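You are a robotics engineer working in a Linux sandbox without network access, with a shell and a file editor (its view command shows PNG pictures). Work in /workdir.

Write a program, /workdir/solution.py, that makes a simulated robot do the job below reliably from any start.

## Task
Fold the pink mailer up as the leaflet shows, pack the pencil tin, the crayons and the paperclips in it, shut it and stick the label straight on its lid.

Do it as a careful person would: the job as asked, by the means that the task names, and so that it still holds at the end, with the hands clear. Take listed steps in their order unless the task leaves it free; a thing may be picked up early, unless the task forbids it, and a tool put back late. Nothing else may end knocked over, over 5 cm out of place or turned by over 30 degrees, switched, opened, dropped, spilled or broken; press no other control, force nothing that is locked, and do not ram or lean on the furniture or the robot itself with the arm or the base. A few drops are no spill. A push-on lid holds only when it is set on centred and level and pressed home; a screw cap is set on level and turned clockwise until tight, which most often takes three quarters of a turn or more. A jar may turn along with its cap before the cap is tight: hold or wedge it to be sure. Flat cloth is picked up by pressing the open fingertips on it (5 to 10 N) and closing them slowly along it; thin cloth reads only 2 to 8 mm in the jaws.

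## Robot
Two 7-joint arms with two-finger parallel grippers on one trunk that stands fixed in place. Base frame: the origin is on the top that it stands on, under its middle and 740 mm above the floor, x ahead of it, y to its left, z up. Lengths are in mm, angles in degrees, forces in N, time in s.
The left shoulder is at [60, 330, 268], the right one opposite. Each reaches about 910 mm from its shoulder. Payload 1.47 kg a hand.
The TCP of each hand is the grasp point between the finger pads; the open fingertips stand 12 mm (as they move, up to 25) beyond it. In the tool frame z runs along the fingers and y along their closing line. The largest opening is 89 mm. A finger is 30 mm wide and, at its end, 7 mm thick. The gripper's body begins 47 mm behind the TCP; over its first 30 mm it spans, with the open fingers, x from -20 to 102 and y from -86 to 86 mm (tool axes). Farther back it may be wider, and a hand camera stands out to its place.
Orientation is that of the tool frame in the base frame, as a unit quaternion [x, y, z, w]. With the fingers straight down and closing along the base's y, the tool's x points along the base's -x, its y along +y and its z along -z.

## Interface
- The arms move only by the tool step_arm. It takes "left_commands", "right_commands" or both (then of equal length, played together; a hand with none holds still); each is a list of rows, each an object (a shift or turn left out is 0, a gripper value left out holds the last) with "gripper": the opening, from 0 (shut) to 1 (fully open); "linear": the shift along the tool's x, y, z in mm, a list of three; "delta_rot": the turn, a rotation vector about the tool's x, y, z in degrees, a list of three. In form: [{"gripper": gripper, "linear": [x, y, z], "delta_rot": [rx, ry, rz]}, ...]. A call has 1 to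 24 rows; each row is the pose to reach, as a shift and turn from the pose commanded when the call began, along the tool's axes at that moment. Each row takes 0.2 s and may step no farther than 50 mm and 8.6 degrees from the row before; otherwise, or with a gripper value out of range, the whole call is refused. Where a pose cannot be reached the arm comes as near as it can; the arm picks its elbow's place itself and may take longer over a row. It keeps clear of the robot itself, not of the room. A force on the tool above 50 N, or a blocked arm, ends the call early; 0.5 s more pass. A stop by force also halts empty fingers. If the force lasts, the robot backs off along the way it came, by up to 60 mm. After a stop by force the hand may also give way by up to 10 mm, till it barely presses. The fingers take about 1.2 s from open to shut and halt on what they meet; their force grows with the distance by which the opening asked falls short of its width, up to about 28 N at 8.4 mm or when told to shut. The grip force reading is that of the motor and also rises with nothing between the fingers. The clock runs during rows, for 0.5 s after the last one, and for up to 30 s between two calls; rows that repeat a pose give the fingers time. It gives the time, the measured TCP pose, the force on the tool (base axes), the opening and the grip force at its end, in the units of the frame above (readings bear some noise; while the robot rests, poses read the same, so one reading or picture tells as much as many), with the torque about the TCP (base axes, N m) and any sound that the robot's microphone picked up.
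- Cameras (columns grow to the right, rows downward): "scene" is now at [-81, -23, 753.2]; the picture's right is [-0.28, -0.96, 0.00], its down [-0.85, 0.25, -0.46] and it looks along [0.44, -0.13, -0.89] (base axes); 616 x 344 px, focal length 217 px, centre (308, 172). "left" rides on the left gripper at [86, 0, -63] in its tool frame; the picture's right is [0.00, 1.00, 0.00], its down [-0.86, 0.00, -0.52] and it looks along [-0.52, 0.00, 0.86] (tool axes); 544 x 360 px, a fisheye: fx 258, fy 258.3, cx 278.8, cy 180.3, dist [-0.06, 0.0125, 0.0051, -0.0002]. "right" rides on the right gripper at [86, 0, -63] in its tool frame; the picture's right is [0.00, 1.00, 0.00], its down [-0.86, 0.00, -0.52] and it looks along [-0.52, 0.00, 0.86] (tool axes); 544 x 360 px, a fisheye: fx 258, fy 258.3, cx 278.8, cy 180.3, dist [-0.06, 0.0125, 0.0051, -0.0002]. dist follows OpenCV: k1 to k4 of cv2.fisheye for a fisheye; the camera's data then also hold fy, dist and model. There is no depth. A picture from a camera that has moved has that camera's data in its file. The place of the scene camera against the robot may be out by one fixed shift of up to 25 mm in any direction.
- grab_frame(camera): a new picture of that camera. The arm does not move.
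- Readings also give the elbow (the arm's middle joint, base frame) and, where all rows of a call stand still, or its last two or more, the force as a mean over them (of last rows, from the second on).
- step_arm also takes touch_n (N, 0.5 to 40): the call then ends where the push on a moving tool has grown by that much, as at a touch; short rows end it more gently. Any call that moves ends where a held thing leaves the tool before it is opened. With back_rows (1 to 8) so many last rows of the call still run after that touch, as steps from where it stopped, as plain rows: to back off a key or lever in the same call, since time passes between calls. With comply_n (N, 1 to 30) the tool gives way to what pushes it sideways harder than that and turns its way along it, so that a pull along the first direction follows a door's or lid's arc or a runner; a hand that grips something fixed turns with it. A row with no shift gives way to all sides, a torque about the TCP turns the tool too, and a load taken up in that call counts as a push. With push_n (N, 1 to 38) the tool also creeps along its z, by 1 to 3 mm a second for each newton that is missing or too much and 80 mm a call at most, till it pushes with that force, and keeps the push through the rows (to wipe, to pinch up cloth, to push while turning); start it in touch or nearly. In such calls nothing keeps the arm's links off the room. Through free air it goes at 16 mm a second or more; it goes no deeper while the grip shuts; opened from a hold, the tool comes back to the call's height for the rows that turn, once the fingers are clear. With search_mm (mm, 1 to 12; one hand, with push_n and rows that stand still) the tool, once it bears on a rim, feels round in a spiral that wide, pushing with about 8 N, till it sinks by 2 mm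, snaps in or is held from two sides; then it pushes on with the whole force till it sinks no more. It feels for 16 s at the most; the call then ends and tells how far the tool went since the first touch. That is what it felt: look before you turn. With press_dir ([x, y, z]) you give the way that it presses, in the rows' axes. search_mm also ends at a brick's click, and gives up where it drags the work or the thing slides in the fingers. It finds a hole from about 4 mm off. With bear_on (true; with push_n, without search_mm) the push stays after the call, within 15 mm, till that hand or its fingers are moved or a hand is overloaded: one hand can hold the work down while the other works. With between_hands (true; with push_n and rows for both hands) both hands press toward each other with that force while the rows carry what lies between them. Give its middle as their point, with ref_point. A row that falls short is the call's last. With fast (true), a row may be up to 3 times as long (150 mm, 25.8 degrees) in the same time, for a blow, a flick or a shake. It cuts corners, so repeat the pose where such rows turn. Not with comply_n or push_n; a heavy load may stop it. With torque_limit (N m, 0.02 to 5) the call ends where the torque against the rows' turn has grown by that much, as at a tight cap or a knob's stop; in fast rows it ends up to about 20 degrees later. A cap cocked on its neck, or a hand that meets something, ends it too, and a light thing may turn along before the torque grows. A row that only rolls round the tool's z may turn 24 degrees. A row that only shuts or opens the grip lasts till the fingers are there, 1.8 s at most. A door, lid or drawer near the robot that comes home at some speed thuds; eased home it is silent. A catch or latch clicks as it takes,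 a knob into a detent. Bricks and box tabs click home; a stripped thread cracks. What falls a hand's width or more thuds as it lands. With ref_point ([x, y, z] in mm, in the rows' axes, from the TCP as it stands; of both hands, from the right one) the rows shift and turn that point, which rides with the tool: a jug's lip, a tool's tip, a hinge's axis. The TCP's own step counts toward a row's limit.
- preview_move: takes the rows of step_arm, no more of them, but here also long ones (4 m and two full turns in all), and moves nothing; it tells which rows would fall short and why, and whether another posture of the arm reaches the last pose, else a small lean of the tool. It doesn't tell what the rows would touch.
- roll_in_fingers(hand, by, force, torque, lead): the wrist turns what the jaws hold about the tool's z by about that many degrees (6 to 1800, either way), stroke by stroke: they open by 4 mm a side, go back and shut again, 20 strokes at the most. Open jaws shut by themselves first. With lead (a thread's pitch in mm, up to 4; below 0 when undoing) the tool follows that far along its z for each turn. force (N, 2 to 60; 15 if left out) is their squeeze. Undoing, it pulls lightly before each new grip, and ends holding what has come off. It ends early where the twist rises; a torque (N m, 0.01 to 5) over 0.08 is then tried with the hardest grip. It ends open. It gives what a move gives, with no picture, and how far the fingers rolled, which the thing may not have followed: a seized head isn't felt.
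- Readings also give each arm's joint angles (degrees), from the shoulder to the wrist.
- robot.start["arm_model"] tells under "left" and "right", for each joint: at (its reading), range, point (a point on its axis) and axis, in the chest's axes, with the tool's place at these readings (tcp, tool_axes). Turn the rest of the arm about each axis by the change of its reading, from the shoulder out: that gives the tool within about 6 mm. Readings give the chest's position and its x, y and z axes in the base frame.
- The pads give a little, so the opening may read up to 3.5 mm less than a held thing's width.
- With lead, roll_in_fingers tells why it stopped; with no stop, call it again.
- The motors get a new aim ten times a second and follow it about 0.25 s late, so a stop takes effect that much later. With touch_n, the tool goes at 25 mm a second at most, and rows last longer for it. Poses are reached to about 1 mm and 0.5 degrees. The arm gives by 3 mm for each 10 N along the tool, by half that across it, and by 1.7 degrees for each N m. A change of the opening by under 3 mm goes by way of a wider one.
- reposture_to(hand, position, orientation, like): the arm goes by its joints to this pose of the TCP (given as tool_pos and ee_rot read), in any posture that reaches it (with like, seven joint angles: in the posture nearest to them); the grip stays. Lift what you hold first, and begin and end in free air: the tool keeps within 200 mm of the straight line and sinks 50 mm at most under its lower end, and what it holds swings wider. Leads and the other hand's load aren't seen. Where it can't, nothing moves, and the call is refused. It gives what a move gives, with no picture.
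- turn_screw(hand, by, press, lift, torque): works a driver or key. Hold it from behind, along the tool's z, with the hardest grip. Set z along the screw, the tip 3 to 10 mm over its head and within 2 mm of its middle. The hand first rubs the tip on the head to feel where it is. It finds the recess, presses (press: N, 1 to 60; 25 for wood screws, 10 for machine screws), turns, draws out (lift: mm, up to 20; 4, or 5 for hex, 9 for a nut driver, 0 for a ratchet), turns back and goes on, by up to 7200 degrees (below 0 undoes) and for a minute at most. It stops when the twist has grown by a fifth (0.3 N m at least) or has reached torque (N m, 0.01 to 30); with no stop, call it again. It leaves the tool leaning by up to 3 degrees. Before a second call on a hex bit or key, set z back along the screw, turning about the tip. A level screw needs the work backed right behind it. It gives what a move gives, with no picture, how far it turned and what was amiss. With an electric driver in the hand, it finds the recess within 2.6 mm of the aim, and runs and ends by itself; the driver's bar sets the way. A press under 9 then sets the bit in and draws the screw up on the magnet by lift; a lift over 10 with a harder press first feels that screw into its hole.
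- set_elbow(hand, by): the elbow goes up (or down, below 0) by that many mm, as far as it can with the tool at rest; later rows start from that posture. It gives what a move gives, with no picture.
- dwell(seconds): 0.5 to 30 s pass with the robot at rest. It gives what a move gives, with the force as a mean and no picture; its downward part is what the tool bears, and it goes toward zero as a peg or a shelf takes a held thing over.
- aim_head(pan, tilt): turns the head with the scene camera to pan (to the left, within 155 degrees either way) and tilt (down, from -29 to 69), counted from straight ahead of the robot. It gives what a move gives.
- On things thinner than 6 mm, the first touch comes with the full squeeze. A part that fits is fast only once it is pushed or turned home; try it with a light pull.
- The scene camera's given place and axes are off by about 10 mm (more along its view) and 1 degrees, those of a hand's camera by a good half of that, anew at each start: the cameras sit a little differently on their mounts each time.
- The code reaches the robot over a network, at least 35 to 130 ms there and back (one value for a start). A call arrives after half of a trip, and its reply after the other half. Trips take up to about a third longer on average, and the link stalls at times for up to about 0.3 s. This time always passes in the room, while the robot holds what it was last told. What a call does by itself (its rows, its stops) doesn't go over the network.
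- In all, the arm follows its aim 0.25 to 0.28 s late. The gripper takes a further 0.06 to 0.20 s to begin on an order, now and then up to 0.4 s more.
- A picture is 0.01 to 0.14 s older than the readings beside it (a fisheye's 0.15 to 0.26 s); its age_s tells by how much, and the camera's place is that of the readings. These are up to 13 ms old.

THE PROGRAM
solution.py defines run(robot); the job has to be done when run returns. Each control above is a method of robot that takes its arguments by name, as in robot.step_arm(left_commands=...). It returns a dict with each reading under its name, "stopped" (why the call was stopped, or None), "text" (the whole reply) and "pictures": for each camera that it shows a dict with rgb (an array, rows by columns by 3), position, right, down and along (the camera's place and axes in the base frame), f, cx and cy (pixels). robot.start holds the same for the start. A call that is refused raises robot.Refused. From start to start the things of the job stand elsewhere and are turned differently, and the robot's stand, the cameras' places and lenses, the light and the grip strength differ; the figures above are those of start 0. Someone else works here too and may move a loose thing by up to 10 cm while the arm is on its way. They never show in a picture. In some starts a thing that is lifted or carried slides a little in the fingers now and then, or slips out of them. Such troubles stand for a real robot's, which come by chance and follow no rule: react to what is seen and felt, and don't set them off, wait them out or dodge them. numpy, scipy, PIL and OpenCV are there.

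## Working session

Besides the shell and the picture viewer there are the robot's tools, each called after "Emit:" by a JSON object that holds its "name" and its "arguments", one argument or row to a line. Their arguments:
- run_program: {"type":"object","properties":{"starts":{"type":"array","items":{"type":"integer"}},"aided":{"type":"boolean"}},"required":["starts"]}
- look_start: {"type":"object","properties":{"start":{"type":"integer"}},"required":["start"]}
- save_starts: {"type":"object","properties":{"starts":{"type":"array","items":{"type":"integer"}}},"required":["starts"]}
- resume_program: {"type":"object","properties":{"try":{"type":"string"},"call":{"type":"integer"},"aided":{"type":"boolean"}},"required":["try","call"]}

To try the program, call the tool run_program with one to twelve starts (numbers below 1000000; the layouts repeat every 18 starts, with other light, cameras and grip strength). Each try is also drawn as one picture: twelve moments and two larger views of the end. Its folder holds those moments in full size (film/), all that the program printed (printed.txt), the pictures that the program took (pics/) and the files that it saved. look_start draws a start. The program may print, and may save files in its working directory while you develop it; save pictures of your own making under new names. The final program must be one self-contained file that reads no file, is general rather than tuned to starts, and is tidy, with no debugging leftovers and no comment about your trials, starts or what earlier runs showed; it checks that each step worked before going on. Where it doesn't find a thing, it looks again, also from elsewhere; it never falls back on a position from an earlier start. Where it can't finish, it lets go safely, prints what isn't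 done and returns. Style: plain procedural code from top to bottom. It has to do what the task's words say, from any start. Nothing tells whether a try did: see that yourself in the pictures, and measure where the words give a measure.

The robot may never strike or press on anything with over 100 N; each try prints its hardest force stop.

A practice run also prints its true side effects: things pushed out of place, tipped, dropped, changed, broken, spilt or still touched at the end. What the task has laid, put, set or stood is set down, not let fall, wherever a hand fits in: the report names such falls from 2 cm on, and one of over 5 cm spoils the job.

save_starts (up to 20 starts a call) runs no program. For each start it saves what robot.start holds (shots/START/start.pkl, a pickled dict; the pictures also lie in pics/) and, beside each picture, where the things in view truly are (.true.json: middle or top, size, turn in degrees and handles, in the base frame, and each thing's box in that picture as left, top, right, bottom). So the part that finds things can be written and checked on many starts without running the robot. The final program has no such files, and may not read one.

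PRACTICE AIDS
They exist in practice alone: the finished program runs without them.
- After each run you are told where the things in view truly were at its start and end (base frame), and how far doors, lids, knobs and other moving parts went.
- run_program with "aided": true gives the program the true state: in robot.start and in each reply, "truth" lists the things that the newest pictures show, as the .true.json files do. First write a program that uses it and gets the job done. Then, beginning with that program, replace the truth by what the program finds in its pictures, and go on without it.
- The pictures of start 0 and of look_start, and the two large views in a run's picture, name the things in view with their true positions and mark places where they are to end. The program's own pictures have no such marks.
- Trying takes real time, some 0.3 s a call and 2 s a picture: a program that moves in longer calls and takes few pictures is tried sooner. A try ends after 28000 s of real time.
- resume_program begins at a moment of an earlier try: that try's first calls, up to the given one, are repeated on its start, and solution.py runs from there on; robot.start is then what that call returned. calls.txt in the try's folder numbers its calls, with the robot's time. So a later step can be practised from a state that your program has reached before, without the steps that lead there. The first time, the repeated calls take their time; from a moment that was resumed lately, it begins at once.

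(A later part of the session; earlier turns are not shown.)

```bash
cd /workdir && cat dev/dbg.py && cat o f && cat dev/lg.py dev/lk.py dev/ser.py dev/ed.py dev/env.py && ls; ls runs 2>/dev/null | tail -5
```

```text
# ================================================================ DEV ONLY
import pickle, builtins, time as _time, traceback
LOG=[]; TR={}; SHOWN={}
def P(*a):
    with open('out.txt','a') as f: builtins.print(*a,file=f)
class Spy:
    def __init__(s,r):
        s.r=r; s.start=dict(r.start); s.Refused=r.Refused; s.n=0; s.shots=[]; s.t=r.start.get('time',0)
        s.start.setdefault('arm_model',MODEL); s.seen(s.start)
    def seen(s,r):
        s.t=r.get('time',s.t)
        for t in r.get('truth',[]): TR[t['name'].replace('pink mailer ','')]=dict(t,t=s.t)
    def __getattr__(s,name):
        def f(**kw):
            try: r=getattr(s.r,name)(**kw)
            except s.r.Refused as e:
                s.n+=1; P(f'  #{s.n} REFUSED',name,str(e)[:150],np.round(kw.get('position',0)),np.round(kw.get('like',0))); raise
            s.n+=1; s.seen(r)
            if name=='grab_frame': s.shots.append(r['pictures'][kw['camera']])
            LOG.append((s.n,name,kw,{k:v for k,v in r.items() if k not in('pictures','text')}))
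            ex={k:v for k,v in r.items() if not k.startswith(('left_','right_','chest','head','left joints','right joints','stopped','stops so')) and k not in('text','time','truth','pictures','taken')}
            if ex: P(f'  #{s.n} EXTRA',str(ex)[:250])
            if r.get('stopped') and 'as was asked' not in r['stopped']: P(f'  #{s.n} STOP',r['stopped'][:130])
            if name=='reposture_to':
                d=np.array(r[kw['hand']+'_joint angles'])-kw['like']
                if abs(d).max()>15: P(f'  #{s.n} posture',kw['hand'],np.round(kw['like']),'got',r[kw['hand']+'_joint angles'])
            return r
        return f
MODEL= {'left': {'at': [41.91, 4.95, 7.93, 95.48, -0.69, 79.62, -130.06], 'range': [[-175.0, 175.0], [-116.0, 118.0], [-175.0, 175.0], [-3.0, 181.0], [-175.0, 175.0], [-95.0, 178.0], [-175.0, 175.0]], 'point': [[60.0, 330.0, 0.0], [60.0, 330.0, 0.0], [78.8, 313.1, 291.9], [112.5, 273.1, 287.5], [339.1, 5.2, 302.0], [339.1, 5.2, 302.0], [388.0, -53.0, 205.0]], 'axis': [[0.0, 0.0, -1.0], [0.668, 0.7442, 0.0], [-0.0642, 0.0576, -0.9963], [0.7639, 0.6452, -0.0119], [-0.6331, 0.7528, 0.1802], [0.7654, 0.6436, 0.0], [0.0, 0.0, 1.0]], 'slides': [False, False, False, False, False, False, False], 'tcp': [388.0, -53.0, 55.2], 'tool_axes': [[-1.0, 0.0, 0.0], [0.0, 1.0, 0.0], [0.0, 0.0, -1.0]]}, 'right': {'at': [-89.46, -14.88, 0.58, 124.01, 0.15, 70.87, 91.05], 'range': [[-175.0, 175.0], [-116.0, 118.0], [-175.0, 175.0], [-3.0, 181.0], [-175.0, 175.0], [-95.0, 178.0], [-175.0, 175.0]], 'point': [[60.0, -330.0, 0.0], [60.0, -330.0, 0.0], [59.3, -254.8, 283.2], [60.3, -305.5, 296.7], [66.9, -654.4, 257.6], [66.9, -654.4, 257.6], [68.3, -730.4, 160.6]], 'axis': [[0.0, 0.0, 1.0], [1.0, 0.0095, 0.0], [-0.0024, 0.2567, 0.9665], [0.9998, 0.0193, -0.0026], [0.0173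, -0.9446, -0.3278], [0.9998, 0.0184, 0.0], [0.0, 0.0, -1.0]], 'slides': [False, False, False, False, False, False, False], 'tcp': [68.3, -730.4, 10.8], 'tool_axes': [[-1.0, 0.0, 0.0], [0.0, 1.0, 0.0], [0.0, 0.0, -1.0]]}}
FLAT={'pink mailer':(0,0),'front wall':(0,-64),'back wall':(0,64),'right outer wall':(108,0),'left outer wall':(-108,0)}
def true_frame():
    now=st.robot.t; A=[];B=[];w=0
    for n,uv in FLAT.items():
        if n in TR and TR[n]['t']==now:
            A.append(complex(*uv)); B.append(complex(*TR[n].get('pivot',TR[n]['centre'])[:2]))
            if 'axis' in TR[n]: w+=4000*complex(*TR[n]['axis'][:2])/(complex(*uv)/abs(complex(*uv))*-1j)
    if not A: return None
    A=np.array(A);B=np.array(B); w+=np.sum((B-B.mean())*np.conj(A-A.mean()))
    if TR['pink mailer']['t']==now: w+=3000*np.exp(1j*np.radians(TR['pink mailer']['yaw']))
    w/=abs(w); c=B.mean()-w*A.mean()
    return flat_pose(c.real,c.imag,np.degrees(np.angle(w)))
SH={'front wall':'F','back wall':'B','lid':'L','tuck flap':'T'}
for _s in('left','right'):
    for _n,_k in (('front ear','fe'),('back ear','be'),('outer wall','o'),('wall top','t'),('inner wall','i'),('lid wing','w')): SH[_s+' '+_n]=('+' if _s=='right' else '-')+_k
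EV=[]; STATES={}; FIT=[]; VIEWS=[]; RESUME=None
def D(tag):
    now=st.robot.t; T=true_frame(); B=st.mailer; s=''; E=None
    if T is not None: E=np.linalg.inv(B)@T; E=(E[0,3],E[1,3],heading(E[:,0])); s="d(%.0f,%.0f,%.1f)"%E
    m=TR.get('pink mailer')
    if m and m['t']==now and (m['tilt']>1 or m['centre'][2]>3): s+=f" z{m['centre'][2]:.0f} tilt{m['tilt']}"
    for n in ('lid','left back ear','right back ear'):
        if 'back wall' in TR and TR['back wall']['t']!=now and n in TR and TR[n]['t']==now:
            q=carry(np.linalg.inv(B if T is None else T),TR[n]['pivot']); TR['back wall']=dict(TR['back wall'],t=now+1e-9,now=heading((q[1]-64,q[2]-1.5))); break
    ch=[n for n in SH if n in TR and abs(TR[n]['now']-SHOWN.get(n,0))>2]
    a=' '.join(f"{SH[n]}{TR[n]['now']:.0f}" for n in ch); SHOWN.update({n:TR[n]['now'] for n in ch})
    f=' '.join(h[0].upper()+str((B[:3,:3].T@force(h)).round(1).tolist()).replace(' ','') for h in HANDS if np.linalg.norm(force(h))>(.4 if 'overb' in tag else 2))
    P(f"#{st.robot.n} {now:.0f}s {tag} {s} {a} {f}")
    EV.append(dict(n=st.robot.n,t=now,tag=tag,err=E,truth=dict(TR),mailer=B,folds=dict(st.folds),F={h:B[:3,:3].T@force(h) for h in HANDS}))
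    STATES[st.robot.n]=pickle.dumps({k:v for k,v in vars(st).items() if k not in('robot','reading')})
    if m and m['centre'][2]<-10: raise Failed('fell')
def key(k): return k[0] if isinstance(k,str) else '-+'[k[1]>0]+k[0][0]
def hook(name):
    g=globals()[name]
    def f(*a,**k):
        n0=len(FIT); r=g(*a,**k); x=' '.join(str(v)[:5] for v in a[:1] if isinstance(v,(str,int)))
        if isinstance(r,(bool,np.bool_)): x+=' ok' if r else ' NO'
        if name=='see_mailer': x+=f" q{FIT[-1]:.2f}{'!'*(len(FIT)-n0-1)} <"+' '.join(f'{key(n)}{v:.0f}' for n,v in st.folds.items() if n in a[1:])+'>'
        if name=='spot':
            x+=f' q{max(FIT[n0:]):.2f}'
            if r and a[0] in TR: t=TR[a[0]]; p=st.places[a[0]]; x+=' e(%.0f,%.0f,%.0f)'%(*(p[:2,3]-t['centre'][:2]),wrap(heading(p[:,0])-t['yaw'],360 if a[0]=='label' else 180))
        if name=='feel_edge': x+=' bite%.0f z%.1f'%(r[0],tip_height(a[0]))
        if name=='choose_workplace': x+=' %.0f,%.0f,%.0f'%(*r[:2,3],heading(r[:,0]))
        if name=='plan_peeling': x+=str(r)
        if name=='plan_grasp': x+=f' {r[0]} lean{np.degrees(np.arccos(-r[1][2,2])):.0f} {r[2]}'+' DRAW'*(r[3] is None)
        if name in('pack','stick_label','peel_label'):
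            t=TR.get(a[0] if a else 'label')
            if t: x+=f" at{carry(np.linalg.inv(st.mailer),t['centre']).round()} yaw{wrap(t['yaw']-heading(st.mailer[:,0])):.0f} tilt{t['tilt']}"
        D(name+' '+x); return r
    globals()[name]=f
for _n in 'spot see_mailer take_front_wall overbend feel_edge prise raise_front_wall choose_workplace move_to_workplace fold_ears raise_side right_lid roll_side pack crease_tuck_flap lower_lid plan_grasp plan_peeling peel_label stick_label'.split(): hook(_n)
_fit=fit_outline
def fit_outline(*a,**k):
    r=_fit(*a,**k); FIT.append(r[1]); return r
_look=look
def look(*c):
    n=len(st.robot.shots); r=_look(*c)
    pickle.dump(dict(shots=st.robot.shots[n:],cams=c,reading={k:v for k,v in st.reading.items() if k not in('pictures','text')},truth=dict(TR),frame=true_frame(),st={k:v for k,v in vars(st).items() if k not in('robot','reading')}),open(f'look{st.robot.n:03d}.pkl','wb')); return r
_run=run
def run(robot):
    t0=_time.time(); robot=Spy(robot); bp=builtins.print
    globals()['print']=lambda *a:(bp(*a),P(*a))
    try:
        if RESUME:
            vars(st).update(pickle.loads(RESUME)); st.robot=robot; wait(0.5); resumed()
        else: _run(robot)
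    except Exception: P(traceback.format_exc()[-900:])
    P('end',round(robot.t),'real',round(_time.time()-t0),'cpu',round(_time.process_time()))
    pickle.dump(LOG,open('log.pkl','wb')); pickle.dump((EV,STATES),open('ev.pkl','wb'))
#!/bin/bash
# ./o [from-line] [start] [width]: out.txt of the last run without stale angles
date +%H:%M; cd /workdir; n=$(ls runs | sort -V | tail -1 | cut -d_ -f1)
for d in runs/${n}_start${2:-*}; do echo $d; tail -n ${1:-+1} $d/out.txt | sed -E 's/ [-+A-Z][a-z]*-?[0-9]+\?//g; s/(-?[0-9]+)\.[0-9]([],])/\1\2/g' | cut -c1-${3:-190}; done
#!/bin/bash
cd /workdir; echo "$@" | tr ' ' '\n' | OMP_NUM_THREADS=1 OPENBLAS_NUM_THREADS=1 xargs -P2 -n1 python dev/fake.py 2>&1 | sort -n
"""python dev/lg.py run_dir from to : calls with tip positions in the mailer frame"""
import sys,pickle,numpy as np
sys.path.insert(0,'/workdir'); import solution as S
from scipy.spatial.transform import Rotation as R
d='/workdir/runs/'+sys.argv[1]; L=pickle.load(open(d+'/log.pkl','rb')); EV,ST=pickle.load(open(d+'/ev.pkl','rb'))
a,b=int(sys.argv[2]),int(sys.argv[3]); J=len(sys.argv)>4; last={}
for n,name,kw,r in L:
    tr={S.SH[t['name'].replace('pink mailer ','')]:t['now'] for t in r.get('truth',[]) if t['name'].replace('pink mailer ','') in S.SH}
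    ch=' '.join(f'{k}{v:.0f}' for k,v in tr.items() if abs(v-last.get(k,0))>1.5); last.update({k:v for k,v in tr.items() if abs(v-last.get(k,0))>1.5})
    if not a<=n<=b or name=='grab_frame': continue
    M=[e for e in EV if e['n']<=n][-1]['mailer']; out=''
    hs=[h for h in S.HANDS if h+'_commands' in kw or kw.get('hand')==h]
    for h in hs:
        T=S.pose(r[h+'_tool_pos'],R.from_quat(r[h+'_ee_rot']).as_matrix()); w=r[h+'_width']; tip=S.carry(np.linalg.inv(M)@T,(0,0,S.tip_reach(min(w,89))))
        F=M[:3,:3].T@r.get(h+'_mean force',r[h+'_contact_force'])
        out+=f"{h[0].upper()} tip{tip.round(1).tolist()} w{w:.0f} F{F.round(1).tolist()}".replace(', ',',')+(' '+str(np.round(r[h+'_joint angles']).astype(int).tolist()).replace(', ',',') if J else '')
    print(n,name[:4],f"{r['time']:.0f}",out,' '.join(k for k in kw if k.endswith('_n')),ch,(r.get('stopped') or '')[:40],r.get('heard',''))
"""offline access to lookNNN.pkl"""
import sys,pickle,numpy as np,cv2
sys.path.insert(0,'/workdir'); import solution as S
from solution import *
from PIL import Image
class R:
    def grab_frame(s,camera): return {'pictures':{camera:s.shots.pop(0)}}
def lk(run,n,state=True):
    d=pickle.load(open(f'/workdir/runs/{run}/look{n:03d}.pkl','rb'))
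    if state: vars(st).update(d['st'])
    st.reading=d['reading']; st.robot=R(); st.robot.shots=list(d['shots']); lk.d=d
    return [take_picture(c) for c in d['cams']]
def draw(view,faces=None,colour=None,scale=1):
    im=np.uint8(np.clip(view.rgb*200,0,255)) if colour is None else np.uint8(np.repeat(view.looks[colour][...,None],3,2)*255)
    im=cv2.resize(im,None,fx=scale,fy=scale)
    for f in faces or []:
        rim=np.linspace(f,np.roll(f,-1,0),8,endpoint=False,axis=1).reshape(-1,3)
        cv2.polylines(im,[np.int32(((project(view,rim)+.5)*scale-.5).clip(-3000,3000)*16)],True,(0,255,0),1,cv2.LINE_AA,4)
    return im
def show(ims,cols=2):
    h=max(i.shape[0] for i in ims); w=max(i.shape[1] for i in ims); o=np.zeros((h*-(-len(ims)//cols),w*cols,3),np.uint8)
    for k,i in enumerate(ims): o[k//cols*h:k//cols*h+i.shape[0],k%cols*w:k%cols*w+i.shape[1]]=i
    Image.fromarray(o).save('/workdir/pics/a.png')
import sys,pickle,numpy as np
sys.path.insert(0,'/workdir'); import solution as S
d='/workdir/runs/'+sys.argv[1]; L=pickle.load(open(d+'/log.pkl','rb')); a,b=int(sys.argv[2]),int(sys.argv[3])
for k in sys.argv[4:]:
    o=[];last=None
    for n,name,kw,r in L:
        if a<=n<=b and name!='grab_frame':
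            for t in r.get('truth',[]):
                if S.SH.get(t['name'].replace('pink mailer ',''))==k and t['now']!=last: o.append(f"{r['time']:.0f}:{t['now']}"); last=t['now']
    print(k,' '.join(o))
def rep(f,a,b,n=1):
    p=f'/workdir/dev/{f}.py'; s=open(p).read()
    assert s.count(a)>=1, ('missing',a)
    assert n!=1 or s.count(a)==1, ('many',a)
    open(p,'w').write(s.replace(a,b))
def func(f,name,new):
    import re
    p=f'/workdir/dev/{f}.py'; s=open(p).read()
    m=re.search(r'^def '+name+r'\(.*?(?=^\S|\Z)',s[:].replace('def '+name+'(','def '+name+'(',1),re.S|re.M)
    i=s.index('def '+name+'('); m=re.search(r'\n\n\n',s[i:]); j=i+m.start() if m else len(s)-1
    open(p,'w').write(s[:i]+new.strip('\n')+s[j:] if new.strip() else s[:i]+s[j+3:])
import sys,pickle,json,glob,numpy as np
sys.path.insert(0,'/workdir')
import solution as S
from solution import *
def truth(s):
    T={}
    for f in glob.glob(f'/workdir/runs/014_start{s}/*.pkl'):
        try:
            d=pickle.load(open(f,'rb'))
            for t in (d[2].values() if isinstance(d[2],dict) else d[2]): T[t['name']]=t
        except Exception as e: pass
    for f in glob.glob(f'/workdir/shots/{s}/pics/*.true.json'):
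        for t in json.load(open(f))['things']: T[t['name']]=t
    return T
def load(n):
    r=pickle.load(open(f'/workdir/shots/{n}/start.pkl','rb'))
    st.model=r['arm_model']; st.reading=dict(r); st.chest=np.array(r['chest position']); st.blocks={}; st.folds={}; st.mailer=pose()
    for h in HANDS:
        sh=st.model[h]['point'][0]; T=pose((sh[0]+340,sh[1]*1.1,340),tool_axes(-UP,U))
        st.reading[h+'_joint angles']=inverse(h,T,np.array([[0,-20,0,110,0,80,0.]]),40)[0][0]; st.reading[h+'_width']=0
    return truth(n)
b
dev
f
o
pics
runs
shots
solution.py
start0
060_start3
060_start4
060_start5
060_start7
060_start8
```

```bash
cd /workdir && ./b core see job dbg
```

```text
21:35:59
```

Emit:
{"name": "run_program", "arguments": {
  "starts": [1,3,5,7,8,14],
  "aided": true
}}

```text
start 1: the program ran to its end; ended at 356 s after 175 calls; force stops 1, the hardest at 59 N; side effects: none; picture: runs/061_start1/film.png
truly, at the start (base frame, mm): pink mailer middle [244.0, -110.0, 2.0], turned 92.0 degrees; pencil tin middle [252.0, -567.0, 8.0], turned 101.0 degrees; pink mailer inside top [240.0, -110.0, 3.0], turned 92.0 degrees; crayons middle [196.0, -428.0, 9.0], turned -13.0 degrees; paperclips middle [354.0, -405.0, 8.0], turned -129.0 degrees; label middle [89.0, 185.0, 75.0], turned 112.0 degrees; pink mailer right front ear middle [341.0, 27.0, 2.0], turned to -0.0 degrees (shut 90.0, open 0.0); pink mailer front wall middle [346.0, -107.0, 2.0], turned to 0.0 degrees (shut 90.0, open 0.0); pink mailer right outer wall middle [240.0, 36.0, 2.0], turned to -0.0 degrees (shut 90.0, open 0.0); pink mailer right wall top middle [239.0, 77.0, 2.0], turned to 0.0 degrees (shut 90.0, open 0.0); pink mailer left front ear middle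 [349.0, -241.0, 2.0], turned to -0.0 degrees (shut 90.0, open 0.0); pink mailer right inner wall middle [238.0, 117.0, 2.0], turned to 0.0 degrees (shut 90.0, open 0.0); pink mailer right back ear middle [140.0, 21.0, 2.0], turned to 0.0 degrees (shut 90.0, open 0.0); pink mailer left outer wall middle [249.0, -256.0, 2.0], turned to -0.0 degrees (shut 90.0, open 0.0); pink mailer back wall middle [143.0, -113.0, 2.0], turned to -0.0 degrees (shut 90.0, open 0.0); pink mailer left wall top middle [250.0, -297.0, 2.0], turned to 0.0 degrees (shut 90.0, open 0.0)
truly, at the end (base frame, mm): pink mailer middle [377.0, -72.0, 2.0], turned 105.0 degrees; pencil tin middle [252.0, -567.0, 8.0], turned 101.0 degrees; pink mailer inside top [373.0, -73.0, 3.0], turned 105.0 degrees; crayons middle [196.0, -428.0, 9.0], turned -13.0 degrees; paperclips middle [354.0, -405.0, 8.0], turned -129.0 degrees; label middle [89.0, 185.0, 75.0], turned 112.0 degrees; pink mailer left lid wing middle [329.0, -215.0, 138.0], turned to 0.2 degrees (shut 90.0, open 0.0); pink mailer left back ear middle [326.0, -218.0, 35.0], turned to -38.1 degrees (shut 90.0, open 0.0); pink mailer left wall top middle [424.0, -253.0, 2.0], turned to -0.1 degrees (shut 90.0, open 0.0); pink mailer left inner wall middle [435.0, -292.0, 2.0], turned to 0.5 degrees (shut 90.0, open 0.0); pink mailer left outer wall middle [414.0, -214.0, 2.0], turned to 0.0 degrees (shut 90.0, open 0.0); pink mailer left front ear middle [480.0, -183.0, 37.0], turned to -1.3 degrees (shut 90.0, open 0.0); pink mailer lid middle [297.0, -93.0, 138.0], turned to 0.4 degrees (shut 90.0, open 0.0); pink mailer tuck flap middle [285.0, -97.0, 233.0], turned to 0.8 degrees (shut 90.0, open 0.0); pink mailer back wall middle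 [310.0, -90.0, 39.0], turned to 82.1 degrees (shut 90.0, open 0.0); pink mailer front wall middle [446.0, -54.0, 38.0], turned to 78.3 degrees (shut 90.0, open 0.0)
truly, parts that move: pink mailer right front ear turns from 90 (shut) to 0 (open) degrees: -0 at the start, -13.7 to -0 on the way, -2.1 at the end; pink mailer front wall turns from 90 (shut) to 0 (open) degrees: 0 at the start, 0 to 138.4 on the way, 78.3 at the end; pink mailer right outer wall turns from 90 (shut) to 0 (open) degrees: -0 at the start, -0 to 1.2 on the way, -0 at the end; pink mailer right wall top turns from 90 (shut) to 0 (open) degrees: 0 at the start, 0 to 0.9 on the way, 0.7 at the end; pink mailer left front ear turns from 90 (shut) to 0 (open) degrees: -0 at the start, -5.5 to -0 on the way, -1.3 at the end; pink mailer right inner wall turns from 90 (shut) to 0 (open) degrees: 0 at the start, 0 to 0.9 on the way, 0.8 at the end; pink mailer right back ear turns from 90 (shut) to 0 (open) degrees: 0 at the start, -70.6 to 165.3 on the way, 96.1 at the end; pink mailer left outer wall turns from 90 (shut) to 0 (open) degrees: -0 at the start, -0.1 to 1.4 on the way, 0 at the end
Stopped: the ears could not be folded in. Not done: folding the mailer, packing it, shutting it, sticking the label on.

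start 3: the program ran to its end; ended at 897 s after 493 calls; force stops 0; side effects: none; picture: runs/061_start3/film.png
truly, at the start (base frame, mm): pink mailer middle [314.0, 82.0, 2.0], turned 85.0 degrees; pencil tin middle [-3.0, -163.0, 8.0], turned -160.0 degrees; pink mailer inside top [310.0, 83.0, 3.0], turned 85.0 degrees; crayons middle [171.0, -269.0, 9.0], turned -67.0 degrees; paperclips middle [343.0, -298.0, 8.0], turned -35.0 degrees; pink mailer right front ear middle [426.0, 206.0, 2.0], turned to -0.0 degrees (shut 90.0, open 0.0); pink mailer right outer wall middle [327.0, 228.0, 2.0], turned to -0.0 degrees (shut 90.0, open 0.0); pink mailer right wall top middle [331.0, 268.0, 2.0], turned to 0.0 degrees (shut 90.0, open 0.0); pink mailer front wall middle [415.0, 73.0, 2.0], turned to 0.0 degrees (shut 90.0, open 0.0); pink mailer right inner wall middle [335.0, 308.0, 2.0], turned to 0.0 degrees (shut 90.0, open 0.0); pink mailer right back ear middle [226.0, 225.0, 2.0], turned to 0.0 degrees (shut 90.0, open 0.0); pink mailer left inner wall middle [293.0, -144.0, 2.0], turned to 0.0 degrees (shut 90.0, open 0.0); pink mailer left wall top middle [296.0, -104.0, 2.0], turned to 0.0 degrees (shut 90.0, open 0.0); pink mailer left front ear middle [401.0, -60.0, 2.0], turned to -0.0 degrees (shut 90.0, open 0.0); pink mailer left outer wall middle [300.0, -63.0, 2.0], turned to 0.0 degrees (shut 90.0, open 0.0); pink mailer back wall middle [213.0, 92.0, 2.0], turned to -0.0 degrees (shut 90.0, open 0.0)
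truly, at the end (base frame, mm): label middle [357.0, 60.0, 76.0], turned 94.0 degrees; pink mailer right wall top middle [350.0, 154.0, 77.0], turned to 88.8 degrees (shut 90.0, open 0.0); pink mailer right outer wall middle [349.0, 158.0, 39.0], turned to 89.6 degrees (shut 90.0, open 0.0); pink mailer right lid wing middle [350.0, 142.0, 46.0], turned to 98.7 degrees (shut 90.0, open 0.0); pink mailer right inner wall middle [350.0, 151.0, 40.0], turned to 90.7 degrees (shut 90.0, open 0.0); pink mailer left wall top middle [366.0, -55.0, 77.0], turned to 86.4 degrees (shut 90.0, open 0.0); pink mailer lid middle [357.0, 50.0, 74.0], turned to 91.1 degrees (shut 90.0, open 0.0); pink mailer left outer wall middle [366.0, -59.0, 39.0], turned to 89.7 degrees (shut 90.0, open 0.0); pink mailer front wall middle [422.0, 54.0, 39.0], turned to 89.2 degrees (shut 90.0, open 0.0); pink mailer tuck flap middle [419.0, 54.0, 38.0], turned to 88.6 degrees (shut 90.0, open 0.0); pink mailer left inner wall middle [365.0, -52.0, 40.0], turned to 93.0 degrees (shut 90.0, open 0.0)
truly, parts that move: pink mailer right front ear turns from 90 (shut) to 0 (open) degrees: -0 at the start, -5.9 to 149.5 on the way, 89.6 at the end; pink mailer right outer wall turns from 90 (shut) to 0 (open) degrees: -0 at the start, -0.1 to 93.1 on the way, 89.6 at the end; pink mailer right wall top turns from 90 (shut) to 0 (open) degrees: 0 at the start, 0 to 98.7 on the way, 88.8 at the end; pink mailer front wall turns from 90 (shut) to 0 (open) degrees: 0 at the start, 0 to 138.7 on the way, 89.2 at the end; pink mailer right inner wall turns from 90 (shut) to 0 (open) degrees: 0 at the start, 0 to 107.1 on the way, 90.7 at the end; pink mailer right back ear turns from 90 (shut) to 0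 (open) degrees: 0 at the start, -71.7 to 156.6 on the way, 89.6 at the end; pink mailer left inner wall turns from 90 (shut) to 0 (open) degrees: 0 at the start, 0 to 108.5 on the way, 93 at the end; pink mailer left wall top turns from 90 (shut) to 0 (open) degrees: 0 at the start, 0 to 86.5 on the way, 86.4 at the end
The mailer is folded, packed, shut and labelled.

start 5: the program ran to its end; ended at 554 s after 306 calls; force stops 0; side effects: order clips on the floor; picture: runs/061_start5/film.png
truly, at the start (base frame, mm): pink mailer middle [254.0, -134.0, 2.0], turned 70.0 degrees; pencil tin middle [139.0, -574.0, 8.0], turned 62.0 degrees; pink mailer inside top [251.0, -133.0, 3.0], turned 70.0 degrees; crayons middle [322.0, -484.0, 9.0], turned 84.0 degrees; paperclips middle [324.0, -381.0, 8.0], turned 1.0 degrees; label middle [282.0, 275.0, 75.0], turned 103.0 degrees; pink mailer right front ear middle [394.0, -42.0, 2.0], turned to -0.0 degrees (shut 90.0, open 0.0); pink mailer right outer wall middle [304.0, 3.0, 2.0], turned to -0.0 degrees (shut 90.0, open 0.0); pink mailer right wall top middle [318.0, 42.0, 2.0], turned to 0.0 degrees (shut 90.0, open 0.0); pink mailer front wall middle [349.0, -168.0, 2.0], turned to 0.0 degrees (shut 90.0, open 0.0); pink mailer right inner wall middle [332.0, 80.0, 2.0], turned to 0.0 degrees (shut 90.0, open 0.0); pink mailer right back ear middle [206.0, 26.0, 2.0], turned to 0.0 degrees (shut 90.0, open 0.0); pink mailer back wall middle [159.0, -99.0, 2.0], turned to -0.0 degrees (shut 90.0, open 0.0); pink mailer left front ear middle [303.0, -294.0, 2.0], turned to -0.0 degrees (shut 90.0, open 0.0); pink mailer left outer wall middle [205.0, -271.0, 2.0], turned to -0.0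 degrees (shut 90.0, open 0.0); pink mailer right lid wing middle [107.0, 53.0, 2.0], turned to 0.0 degrees (shut 90.0, open 0.0)
truly, at the end (base frame, mm): pink mailer middle [354.0, -120.0, 2.0], turned 86.0 degrees; pencil tin middle [139.0, -574.0, 8.0], turned 62.0 degrees; pink mailer inside top [350.0, -120.0, 3.0], turned 86.0 degrees; crayons middle [352.0, -91.0, 12.0], turned -4.0 degrees; paperclips middle [739.0, -182.0, -732.0], turned 65.0 degrees; label middle [282.0, 275.0, 75.0], turned 103.0 degrees; pink mailer tuck flap middle [290.0, -115.0, 235.0], turned to 0.7 degrees (shut 90.0, open 0.0); pink mailer left lid wing middle [281.0, -240.0, 139.0], turned to 0.1 degrees (shut 90.0, open 0.0); pink mailer left wall top middle [347.0, -225.0, 77.0], turned to 89.7 degrees (shut 90.0, open 0.0); pink mailer lid middle [290.0, -115.0, 139.0], turned to 0.5 degrees (shut 90.0, open 0.0)
truly, parts that move: pink mailer right front ear turns from 90 (shut) to 0 (open) degrees: -0 at the start, -5.1 to 147.5 on the way, 89.6 at the end; pink mailer right outer wall turns from 90 (shut) to 0 (open) degrees: -0 at the start, -0.2 to 90.3 on the way, 89.7 at the end; pink mailer right wall top turns from 90 (shut) to 0 (open) degrees: 0 at the start, 0 to 84.6 on the way, 84.6 at the end; pink mailer front wall turns from 90 (shut) to 0 (open) degrees: 0 at the start, 0 to 138.3 on the way, 89.8 at the end; pink mailer right inner wall turns from 90 (shut) to 0 (open) degrees: 0 at the start, 0 to 108.9 on the way, 94.9 at the end; pink mailer right back ear turns from 90 (shut) to 0 (open) degrees: 0 at the start, -72.2 to 157.1 on the way, 89.6 at the end; pink mailer back wall turns from 90 (shut) to 0 (open) degrees: -0 at the start, -0 to 160.4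 on the way, 89.5 at the end; pink mailer left front ear turns from 90 (shut) to 0 (open) degrees: -0 at the start, -5.1 to 149.2 on the way, 89.6 at the end
Stopped: the paperclips could not be found. Not done: packing it, shutting it, sticking the label on.

start 7: the program ran to its end; ended at 632 s after 337 calls; force stops 0; side effects: none; picture: runs/061_start7/film.png
truly, at the start (base frame, mm): pink mailer middle [249.0, 146.0, 2.0], turned 114.0 degrees; pencil tin middle [62.0, -194.0, 8.0], turned -100.0 degrees; pink mailer inside top [245.0, 144.0, 3.0], turned 114.0 degrees; crayons middle [336.0, -204.0, 9.0], turned -23.0 degrees; paperclips middle [225.0, -166.0, 8.0], turned 109.0 degrees; label middle [155.0, 480.0, 75.0], turned 77.0 degrees; pink mailer left inner wall middle [341.0, -61.0, 2.0], turned to 0.0 degrees (shut 90.0, open 0.0); pink mailer left wall top middle [325.0, -25.0, 2.0], turned to 0.0 degrees (shut 90.0, open 0.0); pink mailer left front ear middle [395.0, 65.0, 2.0], turned to -0.0 degrees (shut 90.0, open 0.0); pink mailer left outer wall middle [308.0, 13.0, 2.0], turned to -0.0 degrees (shut 90.0, open 0.0); pink mailer right front ear middle [286.0, 309.0, 2.0], turned to -0.0 degrees (shut 90.0, open 0.0); pink mailer left back ear middle [212.0, -17.0, 2.0], turned to 0.0 degrees (shut 90.0, open 0.0); pink mailer front wall middle [341.0, 187.0, 2.0], turned to 0.0 degrees (shut 90.0, open 0.0); pink mailer right outer wall middle [189.0, 279.0, 2.0], turned to -0.0 degrees (shut 90.0, open 0.0); pink mailer right wall top middle [172.0, 317.0, 2.0], turned to 0.0 degrees (shut 90.0, open 0.0); pink mailer right inner wall middle [156.0, 353.0, 2.0], turned to 0.0 degrees (shut 90.0, open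 0.0)
truly, at the end (base frame, mm): pink mailer middle [383.0, 151.0, 2.0], turned 91.0 degrees; pencil tin middle [62.0, -194.0, 8.0], turned -100.0 degrees; pink mailer inside top [379.0, 151.0, 3.0], turned 91.0 degrees; crayons middle [336.0, -204.0, 9.0], turned -23.0 degrees; paperclips middle [225.0, -166.0, 8.0], turned 109.0 degrees; label middle [155.0, 480.0, 75.0], turned 77.0 degrees; pink mailer left lid wing middle [322.0, 24.0, 139.0], turned to 0.2 degrees (shut 90.0, open 0.0); pink mailer left wall top middle [386.0, 45.0, 77.0], turned to 86.0 degrees (shut 90.0, open 0.0); pink mailer left inner wall middle [386.0, 49.0, 40.0], turned to 93.4 degrees (shut 90.0, open 0.0); pink mailer left outer wall middle [386.0, 42.0, 39.0], turned to 89.6 degrees (shut 90.0, open 0.0); pink mailer lid middle [319.0, 149.0, 139.0], turned to 0.3 degrees (shut 90.0, open 0.0); pink mailer tuck flap middle [320.0, 149.0, 235.0], turned to 0.5 degrees (shut 90.0, open 0.0); pink mailer front wall middle [448.0, 152.0, 39.0], turned to 89.4 degrees (shut 90.0, open 0.0); pink mailer back wall middle [319.0, 149.0, 39.0], turned to 89.8 degrees (shut 90.0, open 0.0); pink mailer right inner wall middle [381.0, 270.0, 76.0], turned to 75.1 degrees (shut 90.0, open 0.0); pink mailer right lid wing middle [316.0, 274.0, 139.0], turned to 0.1 degrees (shut 90.0, open 0.0)
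truly, parts that move: pink mailer left inner wall turns from 90 (shut) to 0 (open) degrees: 0 at the start, 0 to 109.6 on the way, 93.4 at the end; pink mailer left wall top turns from 90 (shut) to 0 (open) degrees: 0 at the start, 0 to 86.2 on the way, 86 at the end; pink mailer left front ear turns from 90 (shut) to 0 (open) degrees: -0 at the start, -5.6 to 148.6 on the way, 89.6 at the end; pink mailer left outer wall turns from 90 (shut) to 0 (open) degrees: -0 at the start, -0.1 to 90.3 on the way, 89.6 at the end; pink mailer right front ear turns from 90 (shut) to 0 (open) degrees: -0 at the start, -5.6 to 148.2 on the way, 86.6 at the end; pink mailer left back ear turns from 90 (shut) to 0 (open) degrees: 0 at the start, -73.7 to 160.9 on the way, 89.6 at the end; pink mailer front wall turns from 90 (shut) to 0 (open) degrees: 0 at the start, 0 to 138.6 on the way, 89.4 at the end; pink mailer right outer wall turns from 90 (shut) to 0 (open) degrees: -0 at the start, -0.1 to 90.4 on the way, 87 at the end
Stopped: the tabs of a side wall did not click home. Not done: folding the mailer, packing it, shutting it, sticking the label on.

start 8: the program ran to its end; ended at 967 s after 516 calls; force stops 1, the hardest at 62 N; side effects: none; picture: runs/061_start8/film.png
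truly, at the start (base frame, mm): pink mailer middle [240.0, -167.0, 2.0], turned 98.0 degrees; pencil tin middle [-11.0, -448.0, 8.0], turned 106.0 degrees; pink mailer inside top [236.0, -167.0, 3.0], turned 98.0 degrees; crayons middle [152.0, -464.0, 9.0], turned 21.0 degrees; paperclips middle [228.0, -592.0, 8.0], turned -58.0 degrees; label middle [-1.0, 157.0, 75.0], turned 86.0 degrees; pink mailer right front ear middle [322.0, -21.0, 2.0], turned to -0.0 degrees (shut 90.0, open 0.0); pink mailer front wall middle [341.0, -153.0, 2.0], turned to 0.0 degrees (shut 90.0, open 0.0); pink mailer right outer wall middle [221.0, -22.0, 2.0], turned to -0.0 degrees (shut 90.0, open 0.0); pink mailer right wall top middle [215.0, 18.0, 2.0], turned to 0.0 degrees (shut 90.0, open 0.0); pink mailer right inner wall middle [210.0, 58.0, 2.0], turned to 0.0 degrees (shut 90.0, open 0.0); pink mailer left front ear middle [358.0, -286.0, 2.0], turned to -0.0 degrees (shut 90.0, open 0.0); pink mailer right back ear middle [123.0, -47.0, 2.0], turned to 0.0 degrees (shut 90.0, open 0.0); pink mailer left outer wall middle [260.0, -311.0, 2.0], turned to -0.0 degrees (shut 90.0, open 0.0); pink mailer back wall middle [140.0, -180.0, 2.0], turned to -0.0 degrees (shut 90.0, open 0.0); pink mailer left wall top middle [265.0, -352.0, 2.0], turned to 0.0 degrees (shut 90.0, open 0.0)
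truly, at the end (base frame, mm): label middle [315.0, -37.0, 76.0], turned 86.0 degrees; pink mailer left wall top middle [307.0, -155.0, 77.0], turned to 89.2 degrees (shut 90.0, open 0.0); pink mailer left outer wall middle [306.0, -159.0, 39.0], turned to 89.6 degrees (shut 90.0, open 0.0); pink mailer left inner wall middle [307.0, -151.0, 40.0], turned to 90.2 degrees (shut 90.0, open 0.0); pink mailer left lid wing middle [306.0, -142.0, 46.0], turned to 99.9 degrees (shut 90.0, open 0.0); pink mailer right wall top middle [323.0, 55.0, 77.0], turned to 82.0 degrees (shut 90.0, open 0.0); pink mailer lid middle [314.0, -50.0, 74.0], turned to 91.1 degrees (shut 90.0, open 0.0); pink mailer front wall middle [379.0, -55.0, 39.0], turned to 89.2 degrees (shut 90.0, open 0.0); pink mailer right outer wall middle [323.0, 58.0, 39.0], turned to 89.7 degrees (shut 90.0, open 0.0); pink mailer right inner wall middle [322.0, 51.0, 40.0], turned to 97.3 degrees (shut 90.0, open 0.0)
truly, parts that move: pink mailer right front ear turns from 90 (shut) to 0 (open) degrees: -0 at the start, -15.6 to 151.1 on the way, 89.6 at the end; pink mailer front wall turns from 90 (shut) to 0 (open) degrees: 0 at the start, 0 to 138.8 on the way, 89.2 at the end; pink mailer right outer wall turns from 90 (shut) to 0 (open) degrees: -0 at the start, -0.1 to 90.4 on the way, 89.7 at the end; pink mailer right wall top turns from 90 (shut) to 0 (open) degrees: 0 at the start, 0 to 99.2 on the way, 82 at the end; pink mailer right inner wall turns from 90 (shut) to 0 (open) degrees: 0 at the start, 0 to 106.4 on the way, 97.3 at the end; pink mailer left front ear turns from 90 (shut) to 0 (open) degrees: -0 at the start, -6 to 148.9 on the way, 89.6 at the end; pink mailer right back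 ear turns from 90 (shut) to 0 (open) degrees: 0 at the start, -73.3 to 166.5 on the way, 89.6 at the end; pink mailer left outer wall turns from 90 (shut) to 0 (open) degrees: -0 at the start, -0.2 to 92.4 on the way, 89.6 at the end
The mailer is folded, packed, shut and labelled.

start 14: the program ran to its end; ended at 615 s after 328 calls; force stops 0; side effects: none; picture: runs/061_start14/film.png
truly, at the start (base frame, mm): pink mailer middle [277.0, -150.0, 2.0], turned 108.0 degrees; pencil tin middle [93.0, -507.0, 8.0], turned 59.0 degrees; pink mailer inside top [273.0, -151.0, 3.0], turned 108.0 degrees; crayons middle [209.0, -488.0, 9.0], turned -61.0 degrees; paperclips middle [311.0, -505.0, 8.0], turned 16.0 degrees; label middle [94.0, 139.0, 75.0], turned 76.0 degrees; pink mailer front wall middle [373.0, -118.0, 2.0], turned to 0.0 degrees (shut 90.0, open 0.0); pink mailer right front ear middle [330.0, 8.0, 2.0], turned to -0.0 degrees (shut 90.0, open 0.0); pink mailer left front ear middle [414.0, -246.0, 2.0], turned to -0.0 degrees (shut 90.0, open 0.0); pink mailer right outer wall middle [231.0, -11.0, 2.0], turned to -0.0 degrees (shut 90.0, open 0.0); pink mailer right wall top middle [218.0, 28.0, 2.0], turned to 0.0 degrees (shut 90.0, open 0.0); pink mailer right inner wall middle [206.0, 66.0, 2.0], turned to 0.0 degrees (shut 90.0, open 0.0); pink mailer left outer wall middle [322.0, -289.0, 2.0], turned to -0.0 degrees (shut 90.0, open 0.0)
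truly, at the end (base frame, mm): pink mailer middle [382.0, -173.0, 2.0], turned 89.0 degrees; pencil tin middle [93.0, -507.0, 8.0], turned 59.0 degrees; pink mailer inside top [378.0, -173.0, 3.0], turned 89.0 degrees; crayons middle [209.0, -488.0, 9.0], turned -61.0 degrees; paperclips middle [311.0, -505.0, 8.0], turned 16.0 degrees; label middle [94.0, 139.0, 75.0], turned 76.0 degrees; pink mailer tuck flap middle [313.0, -172.0, 235.0], turned to 0.6 degrees (shut 90.0, open 0.0); pink mailer lid middle [315.0, -172.0, 139.0], turned to 0.3 degrees (shut 90.0, open 0.0); pink mailer front wall middle [452.0, -175.0, 38.0], turned to 80.7 degrees (shut 90.0, open 0.0); pink mailer left lid wing middle [312.0, -297.0, 139.0], turned to 0.1 degrees (shut 90.0, open 0.0); pink mailer left front ear middle [421.0, -281.0, 42.0], turned to 86.4 degrees (shut 90.0, open 0.0); pink mailer left inner wall middle [378.0, -353.0, 90.0], turned to 30.2 degrees (shut 90.0, open 0.0); pink mailer left back ear middle [344.0, -278.0, 38.0], turned to 89.4 degrees (shut 90.0, open 0.0); pink mailer left wall top middle [378.0, -342.0, 52.0], turned to 5.4 degrees (shut 90.0, open 0.0); pink mailer left outer wall middle [379.0, -311.0, 26.0], turned to 39.7 degrees (shut 90.0, open 0.0); pink mailer back wall middle [317.0, -172.0, 39.0], turned to 88.6 degrees (shut 90.0, open 0.0)
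truly, parts that move: pink mailer front wall turns from 90 (shut) to 0 (open) degrees: 0 at the start, 0 to 139.5 on the way, 80.7 at the end; pink mailer right front ear turns from 90 (shut) to 0 (open) degrees: -0 at the start, -6.8 to 149.9 on the way, 85.9 at the end; pink mailer left front ear turns from 90 (shut) to 0 (open) degrees: -0 at the start, -6.8 to 150 on the way, 86.4 at the end; pink mailer right outer wall turns from 90 (shut) to 0 (open) degrees: -0 at the start, -0.1 to 90.4 on the way, 90.1 at the end; pink mailer right wall top turns from 90 (shut) to 0 (open) degrees: 0 at the start, 0 to 69.8 on the way, 38.2 at the end; pink mailer right inner wall turns from 90 (shut) to 0 (open) degrees: 0 at the start, 0 to 131.8 on the way, 72.6 at the end; pink mailer left outer wall turns from 90 (shut) to 0 (open) degrees: -0 at the start, -0.1 to 41.4 on the way, 39.7 at the end; pink mailer left inner wall turns from 90 (shut) to 0 (open) degrees: 0 at the start, 0 to 56.4 on the way, 30.2 at the end
Stopped: the tabs of a side wall did not click home. Not done: folding the mailer, packing it, shutting it, sticking the label on.
```

```bash
cd /workdir && ./o +1 1 170 | tail -32; ./o 14 5 170; ./o 32 7 170; ./o 42 14 170
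```

```text
22:07
runs/061_start1
#9 13s spot maile ok q0.94 d(-2,-2,0.4)  
#29 47s spot maile ok q0.96 d(0,-1,0.1)  
#29 47s spot crayo ok q0.90 e(-1,-1,1) d(0,-1,0.1)  
#29 47s spot paper ok q0.95 e(-0,-1,0) d(0,-1,0.1)  
#29 47s spot penci ok q0.94 e(0,-1,-0) d(0,-1,0.1)  
#29 47s spot label ok q0.67 e(-0,-2,1) d(0,-1,0.1)  
#29 47s choose_workplace -1 396,-70,100 d(0,-1,0.1)  
#37 70s spot maile ok q0.98 d(0,-1,-0.0)  L[1,0,30]
#47 84s feel_edge right bite7 z2.6 d(0,-1,-0.0)  L[1,1,30] R[-2,-13,-0]
#49 89s prise right ok d(0,-0,-0.0) F21 L[2,2,30]
#53 98s raise_front_wall -1 d(0,-0,-0.1) F90 R[0,-0,5]
#58 112s move_to_workplace -1 d(1,1,-0.2)  R[0,1,3]
#63 125s overbend right d(0,44,-0.1) z62 tilt71 F20 B71 L[0,0,21] R[2,-3,1]
#70 140s overbend right d(0,-1,0.3) F138 B29 -fe-6 +fe-6 R[0,0,3]
#88 169s see_mailer 1 q0.90 <b29> d(1,0,0.0) F80 -fe-1 +fe-1 R[2,1,29]
#99 189s see_mailer 1 q0.92 <b67> d(1,-0,-0.1) B66 R[1,1,29]
#117 228s see_mailer 1 q0.89 <b100> d(1,-1,-0.1) F63 B99 -be-38 +be-71 R[0,1,31]
#124 248s overbend left d(1,-4,-0.9) B82 +be165 L[-0,-1,0] R[0,0,30]
#128 261s overbend left d(1,-4,-0.9) -t2 +be96 R[0,0,30]
#134 268s see_mailer 1 q0.71 <b82> d(1,-1,-0.0)  R[0,0,30]
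#141 288s overbend left d(1,-1,0.0) +be157 L[0,-0,0] R[0,0,28]
#145 302s overbend left d(1,7,2.8) +be96 R[-1,1,31]
#151 308s see_mailer 1 q0.74 <b82> d(0,-2,-0.0)  R[-1,1,30]
#158 328s overbend left d(1,-1,-0.0) +be160 L[0,-0,0] R[-1,1,30]
  #161 STOP stopped in row 6 (left hand): the force on the tool passed its limit at 59 N (the readings are from after the stop); the commanded
#163 342s overbend left d(0,9,3.5) F45 +be96 R[-0,1,30]
#169 348s see_mailer 1 q0.82 <b80> d(0,-1,-0.1) F78 R[0,1,30]
Stopped: the ears could not be folded in. Not done: folding the mailer, packing it, shutting it, sticking the label on.
end 356 real 651 cpu 20
22:07
runs/061_start5
#236 459s roll_side -1 d(-1,3,0.1) -fe90 -o90 -t91 -i89 
#252 478s see_mailer -1 q0.89 <> d(1,1,-0.0)  
#252 478s plan_grasp crayo right lean12 66 d(1,1,-0.0)  
#258 487s spot crayo ok q0.97 e(1,1,-0) d(1,1,-0.0)  
#271 510s spot crayo ok q0.88 e(-1,-0,-0) d(1,2,-0.0) +t85 
#271 510s pack crayo at[30.  6. 12.] yaw-90 tilt0 d(1,2,-0.0)  
#271 510s plan_grasp paper right lean12 66 d(1,2,-0.0)  
#277 517s spot paper NO q0.00 d(1,1,-0.0)  
#281 521s spot paper NO q0.00 d(1,1,-0.0)  
#288 529s spot paper NO q0.00 d(1,2,-0.1)  
#294 538s spot paper NO q0.00 d(1,1,-0.0)  
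#300 544s spot paper NO q0.00 d(1,1,-0.0)  
Stopped: the paperclips could not be found. Not done: packing it, shutting it, sticking the label on.
end 554 real 937 cpu 29
22:07
runs/061_start7
#163 314s prise left ok d(-1,0,0.6) +t3 +i14 R[-1,1,29]
#166 324s overbend left d(-1,0,0.6) +o81 +t17 +i52 L[0,0,1] R[-0,1,29]
#173 332s see_mailer 1 q0.73 <+o44> d(-1,1,0.7) +t6 +i28 R[-0,1,29]
#173 332s raise_side 1 d(-1,1,0.7)  R[-0,1,29]
#176 341s take_front_wall 1 d(-0,0,0.5) F90 +o43 R[-0,1,29]
#189 359s feel_edge right bite8 z0.0 d(1,-0,0.3)  L[3,-0,1] R[-6,0,2]
#191 364s prise right ok d(-1,1,0.2) -t6 -i12 
#194 374s overbend right d(-0,0,-0.0) B84 -fe89 -o82 -t31 -i35 R[-0,0,2]
#201 381s see_mailer -1 q0.88 <-o41> d(-2,2,-0.2) -fe86 -t15 -i18 
#201 381s raise_side -1 d(-2,2,-0.2)  
  #202 posture right [ 17.  -1.  28.  90.  15.  90. 114.] got [34, -0, 10, 90, 14, 89, 113]
#205 391s overbend right d(-2,2,-0.2) B90 
#206 392s right_lid -1 d(-2,2,-0.2)  
  #212 STOP stopped in row 6 (right hand): the held thing left the tool; the commanded pose is now the measured one
  #214 STOP stopped in row 4 (right hand): the held thing left the tool; the commanded pose is now the measured one
  #220 EXTRA {'heard': 'click, click'}
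#221 422s roll_side -1 d(-1,2,-0.2) -fe90 -be90 -o90 -i93 
  #231 STOP stopped in row 4 (left hand): the held thing left the tool; the commanded pose is now the measured one
  #234 STOP stopped in row 4 (left hand): the held thing left the tool; the commanded pose is now the measured one
  #238 STOP stopped in row 3 (left hand): the held thing left the tool; the commanded pose is now the measured one
#250 470s see_mailer 1 q0.92 <b85 +o49> d(-2,2,0.1) -t86 +o89 +t39 +i75 
#253 479s overbend left d(-2,2,0.1)  
#254 480s right_lid 1 d(-2,2,0.1)  
#277 522s see_mailer 1 q0.93 <b86 +o49> d(-2,2,0.1)  
#280 531s overbend left d(-2,2,0.1)  
#281 532s right_lid 1 d(-2,2,0.1)  
#304 573s see_mailer 1 q0.93 <b87 +o49> d(-2,2,0.0)  
#307 582s overbend left d(-2,2,0.0)  
#308 583s right_lid 1 d(-2,2,0.0)  
#331 624s see_mailer 1 q0.94 <b88 +o49> d(-2,1,0.0)  
Stopped: the tabs of a side wall did not click home. Not done: folding the mailer, packing it, shutting it, sticking the label on.
end 632 real 1159 cpu 28
22:07
runs/061_start14
#101 183s see_mailer 1 q0.84 <b66> d(1,1,0.0) B67 R[0,0,29]
#119 220s see_mailer 1 q0.85 <b101> d(0,0,0.2) F64 B100 -be-40 +be-74 R[0,0,29]
#124 236s overbend left d(0,-1,-0.2) B82 +be156 L[-0,-0,0] R[0,-0,29]
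#128 249s overbend left d(0,-1,-0.3) F74 +fe149 +be90 L[0,0,0] R[0,-0,28]
#134 255s see_mailer 1 q0.78 <b82> d(0,-0,0.3) +fe86 R[-0,0,29]
#134 255s fold_ears 1 d(0,-0,0.3)  R[-0,0,29]
#144 278s overbend right d(-0,-0,0.3) -be155 L[1,3,30] R[-0,-0,0]
#148 291s overbend right d(0,-0,0.3) -fe150 -be90 L[1,2,30] R[-0,0,0]
#154 297s see_mailer -1 q0.75 <b81> d(0,0,-0.5) -fe86 L[1,2,30]
#154 297s fold_ears -1 d(0,0,-0.5)  L[1,2,30]
#165 314s feel_edge right bite6 z-0.1 d(0,0,-0.5)  L[0,2,30] R[-9,1,1]
#167 319s prise right ok d(0,0,-0.5) -t3 -i15 L[1,3,30]
#170 329s overbend right d(0,0,-0.5) -t16 -i56 L[1,2,30] R[-0,-0,1]
#177 337s see_mailer -1 q0.73 <-o39> d(0,1,-0.8) -t6 -i30 L[1,1,30]
#177 337s raise_side -1 d(0,1,-0.8)  L[1,1,30]
#180 345s take_front_wall -1 d(0,0,-0.8) F90 -o41 L[1,1,30]
#195 366s feel_edge left bite9 z0.1 d(-3,0,0.1)  L[7,-0,4] R[-3,-0,3]
#197 371s prise left ok d(-1,0,0.1) +t3 +i13 R[0,0,3]
#200 381s overbend left d(-2,0,0.0) +fe89 +o79 +t18 +i54 L[0,0,1] R[-0,0,2]
#207 388s see_mailer 1 q0.82 <+o40> d(-0,2,0.1) +fe86 +t7 +i29 R[0,0,2]
#207 388s raise_side 1 d(-0,2,0.1)  R[0,0,2]
#210 397s overbend left d(-0,2,0.3) B89 R[-0,0,2]
#211 398s right_lid 1 d(-0,2,0.3)  R[-0,-0,3]
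  #227 STOP stopped in row 3 (left hand): the held thing left the tool; the commanded pose is now the measured one
#235 441s see_mailer 1 q0.81 <b84 +o55> d(3,0,-0.0) z7 tilt3 +o86 +i72 R[-0,-0,2]
#238 450s overbend left d(3,0,-0.0) z8 tilt3  R[-0,0,0]
#239 452s right_lid 1 d(3,0,-0.0) z8 tilt3  
  #246 STOP stopped in row 4 (left hand): the held thing left the tool; the commanded pose is now the measured one
  #256 STOP stopped in row 3 (left hand): the held thing left the tool; the commanded pose is now the measured one
  #257 STOP stopped in row 3 (left hand): the held thing left the tool; the commanded pose is now the measured one
#265 497s see_mailer 1 q0.81 <b82 +o54> d(3,0,-0.3) z7 tilt3 +t23 
#268 507s overbend left d(3,0,-0.3) z7 tilt3  
#269 508s right_lid 1 d(3,0,-0.3) z7 tilt3  
  #278 STOP stopped in row 4 (left hand): the held thing left the tool; the commanded pose is now the measured one
  #283 STOP stopped in row 4 (left hand): the held thing left the tool; the commanded pose is now the measured one
#294 552s see_mailer 1 q0.88 <b84 +o51> d(2,1,0.1) z4 tilt1 +t38 
#297 561s overbend left d(2,1,0.1) z4 tilt1  
#298 562s right_lid 1 d(2,1,0.1) z4 tilt1  
  #311 STOP stopped in row 3 (left hand): the held thing left the tool; the commanded pose is now the measured one
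#322 606s see_mailer 1 q0.84 <b84 +o51> d(3,1,0.1) z4 tilt1 +o90 R[0,-0,2]
Stopped: the tabs of a side wall did not click home. Not done: folding the mailer, packing it, shutting it, sticking the label on.
end 614 real 1225 cpu 27
```

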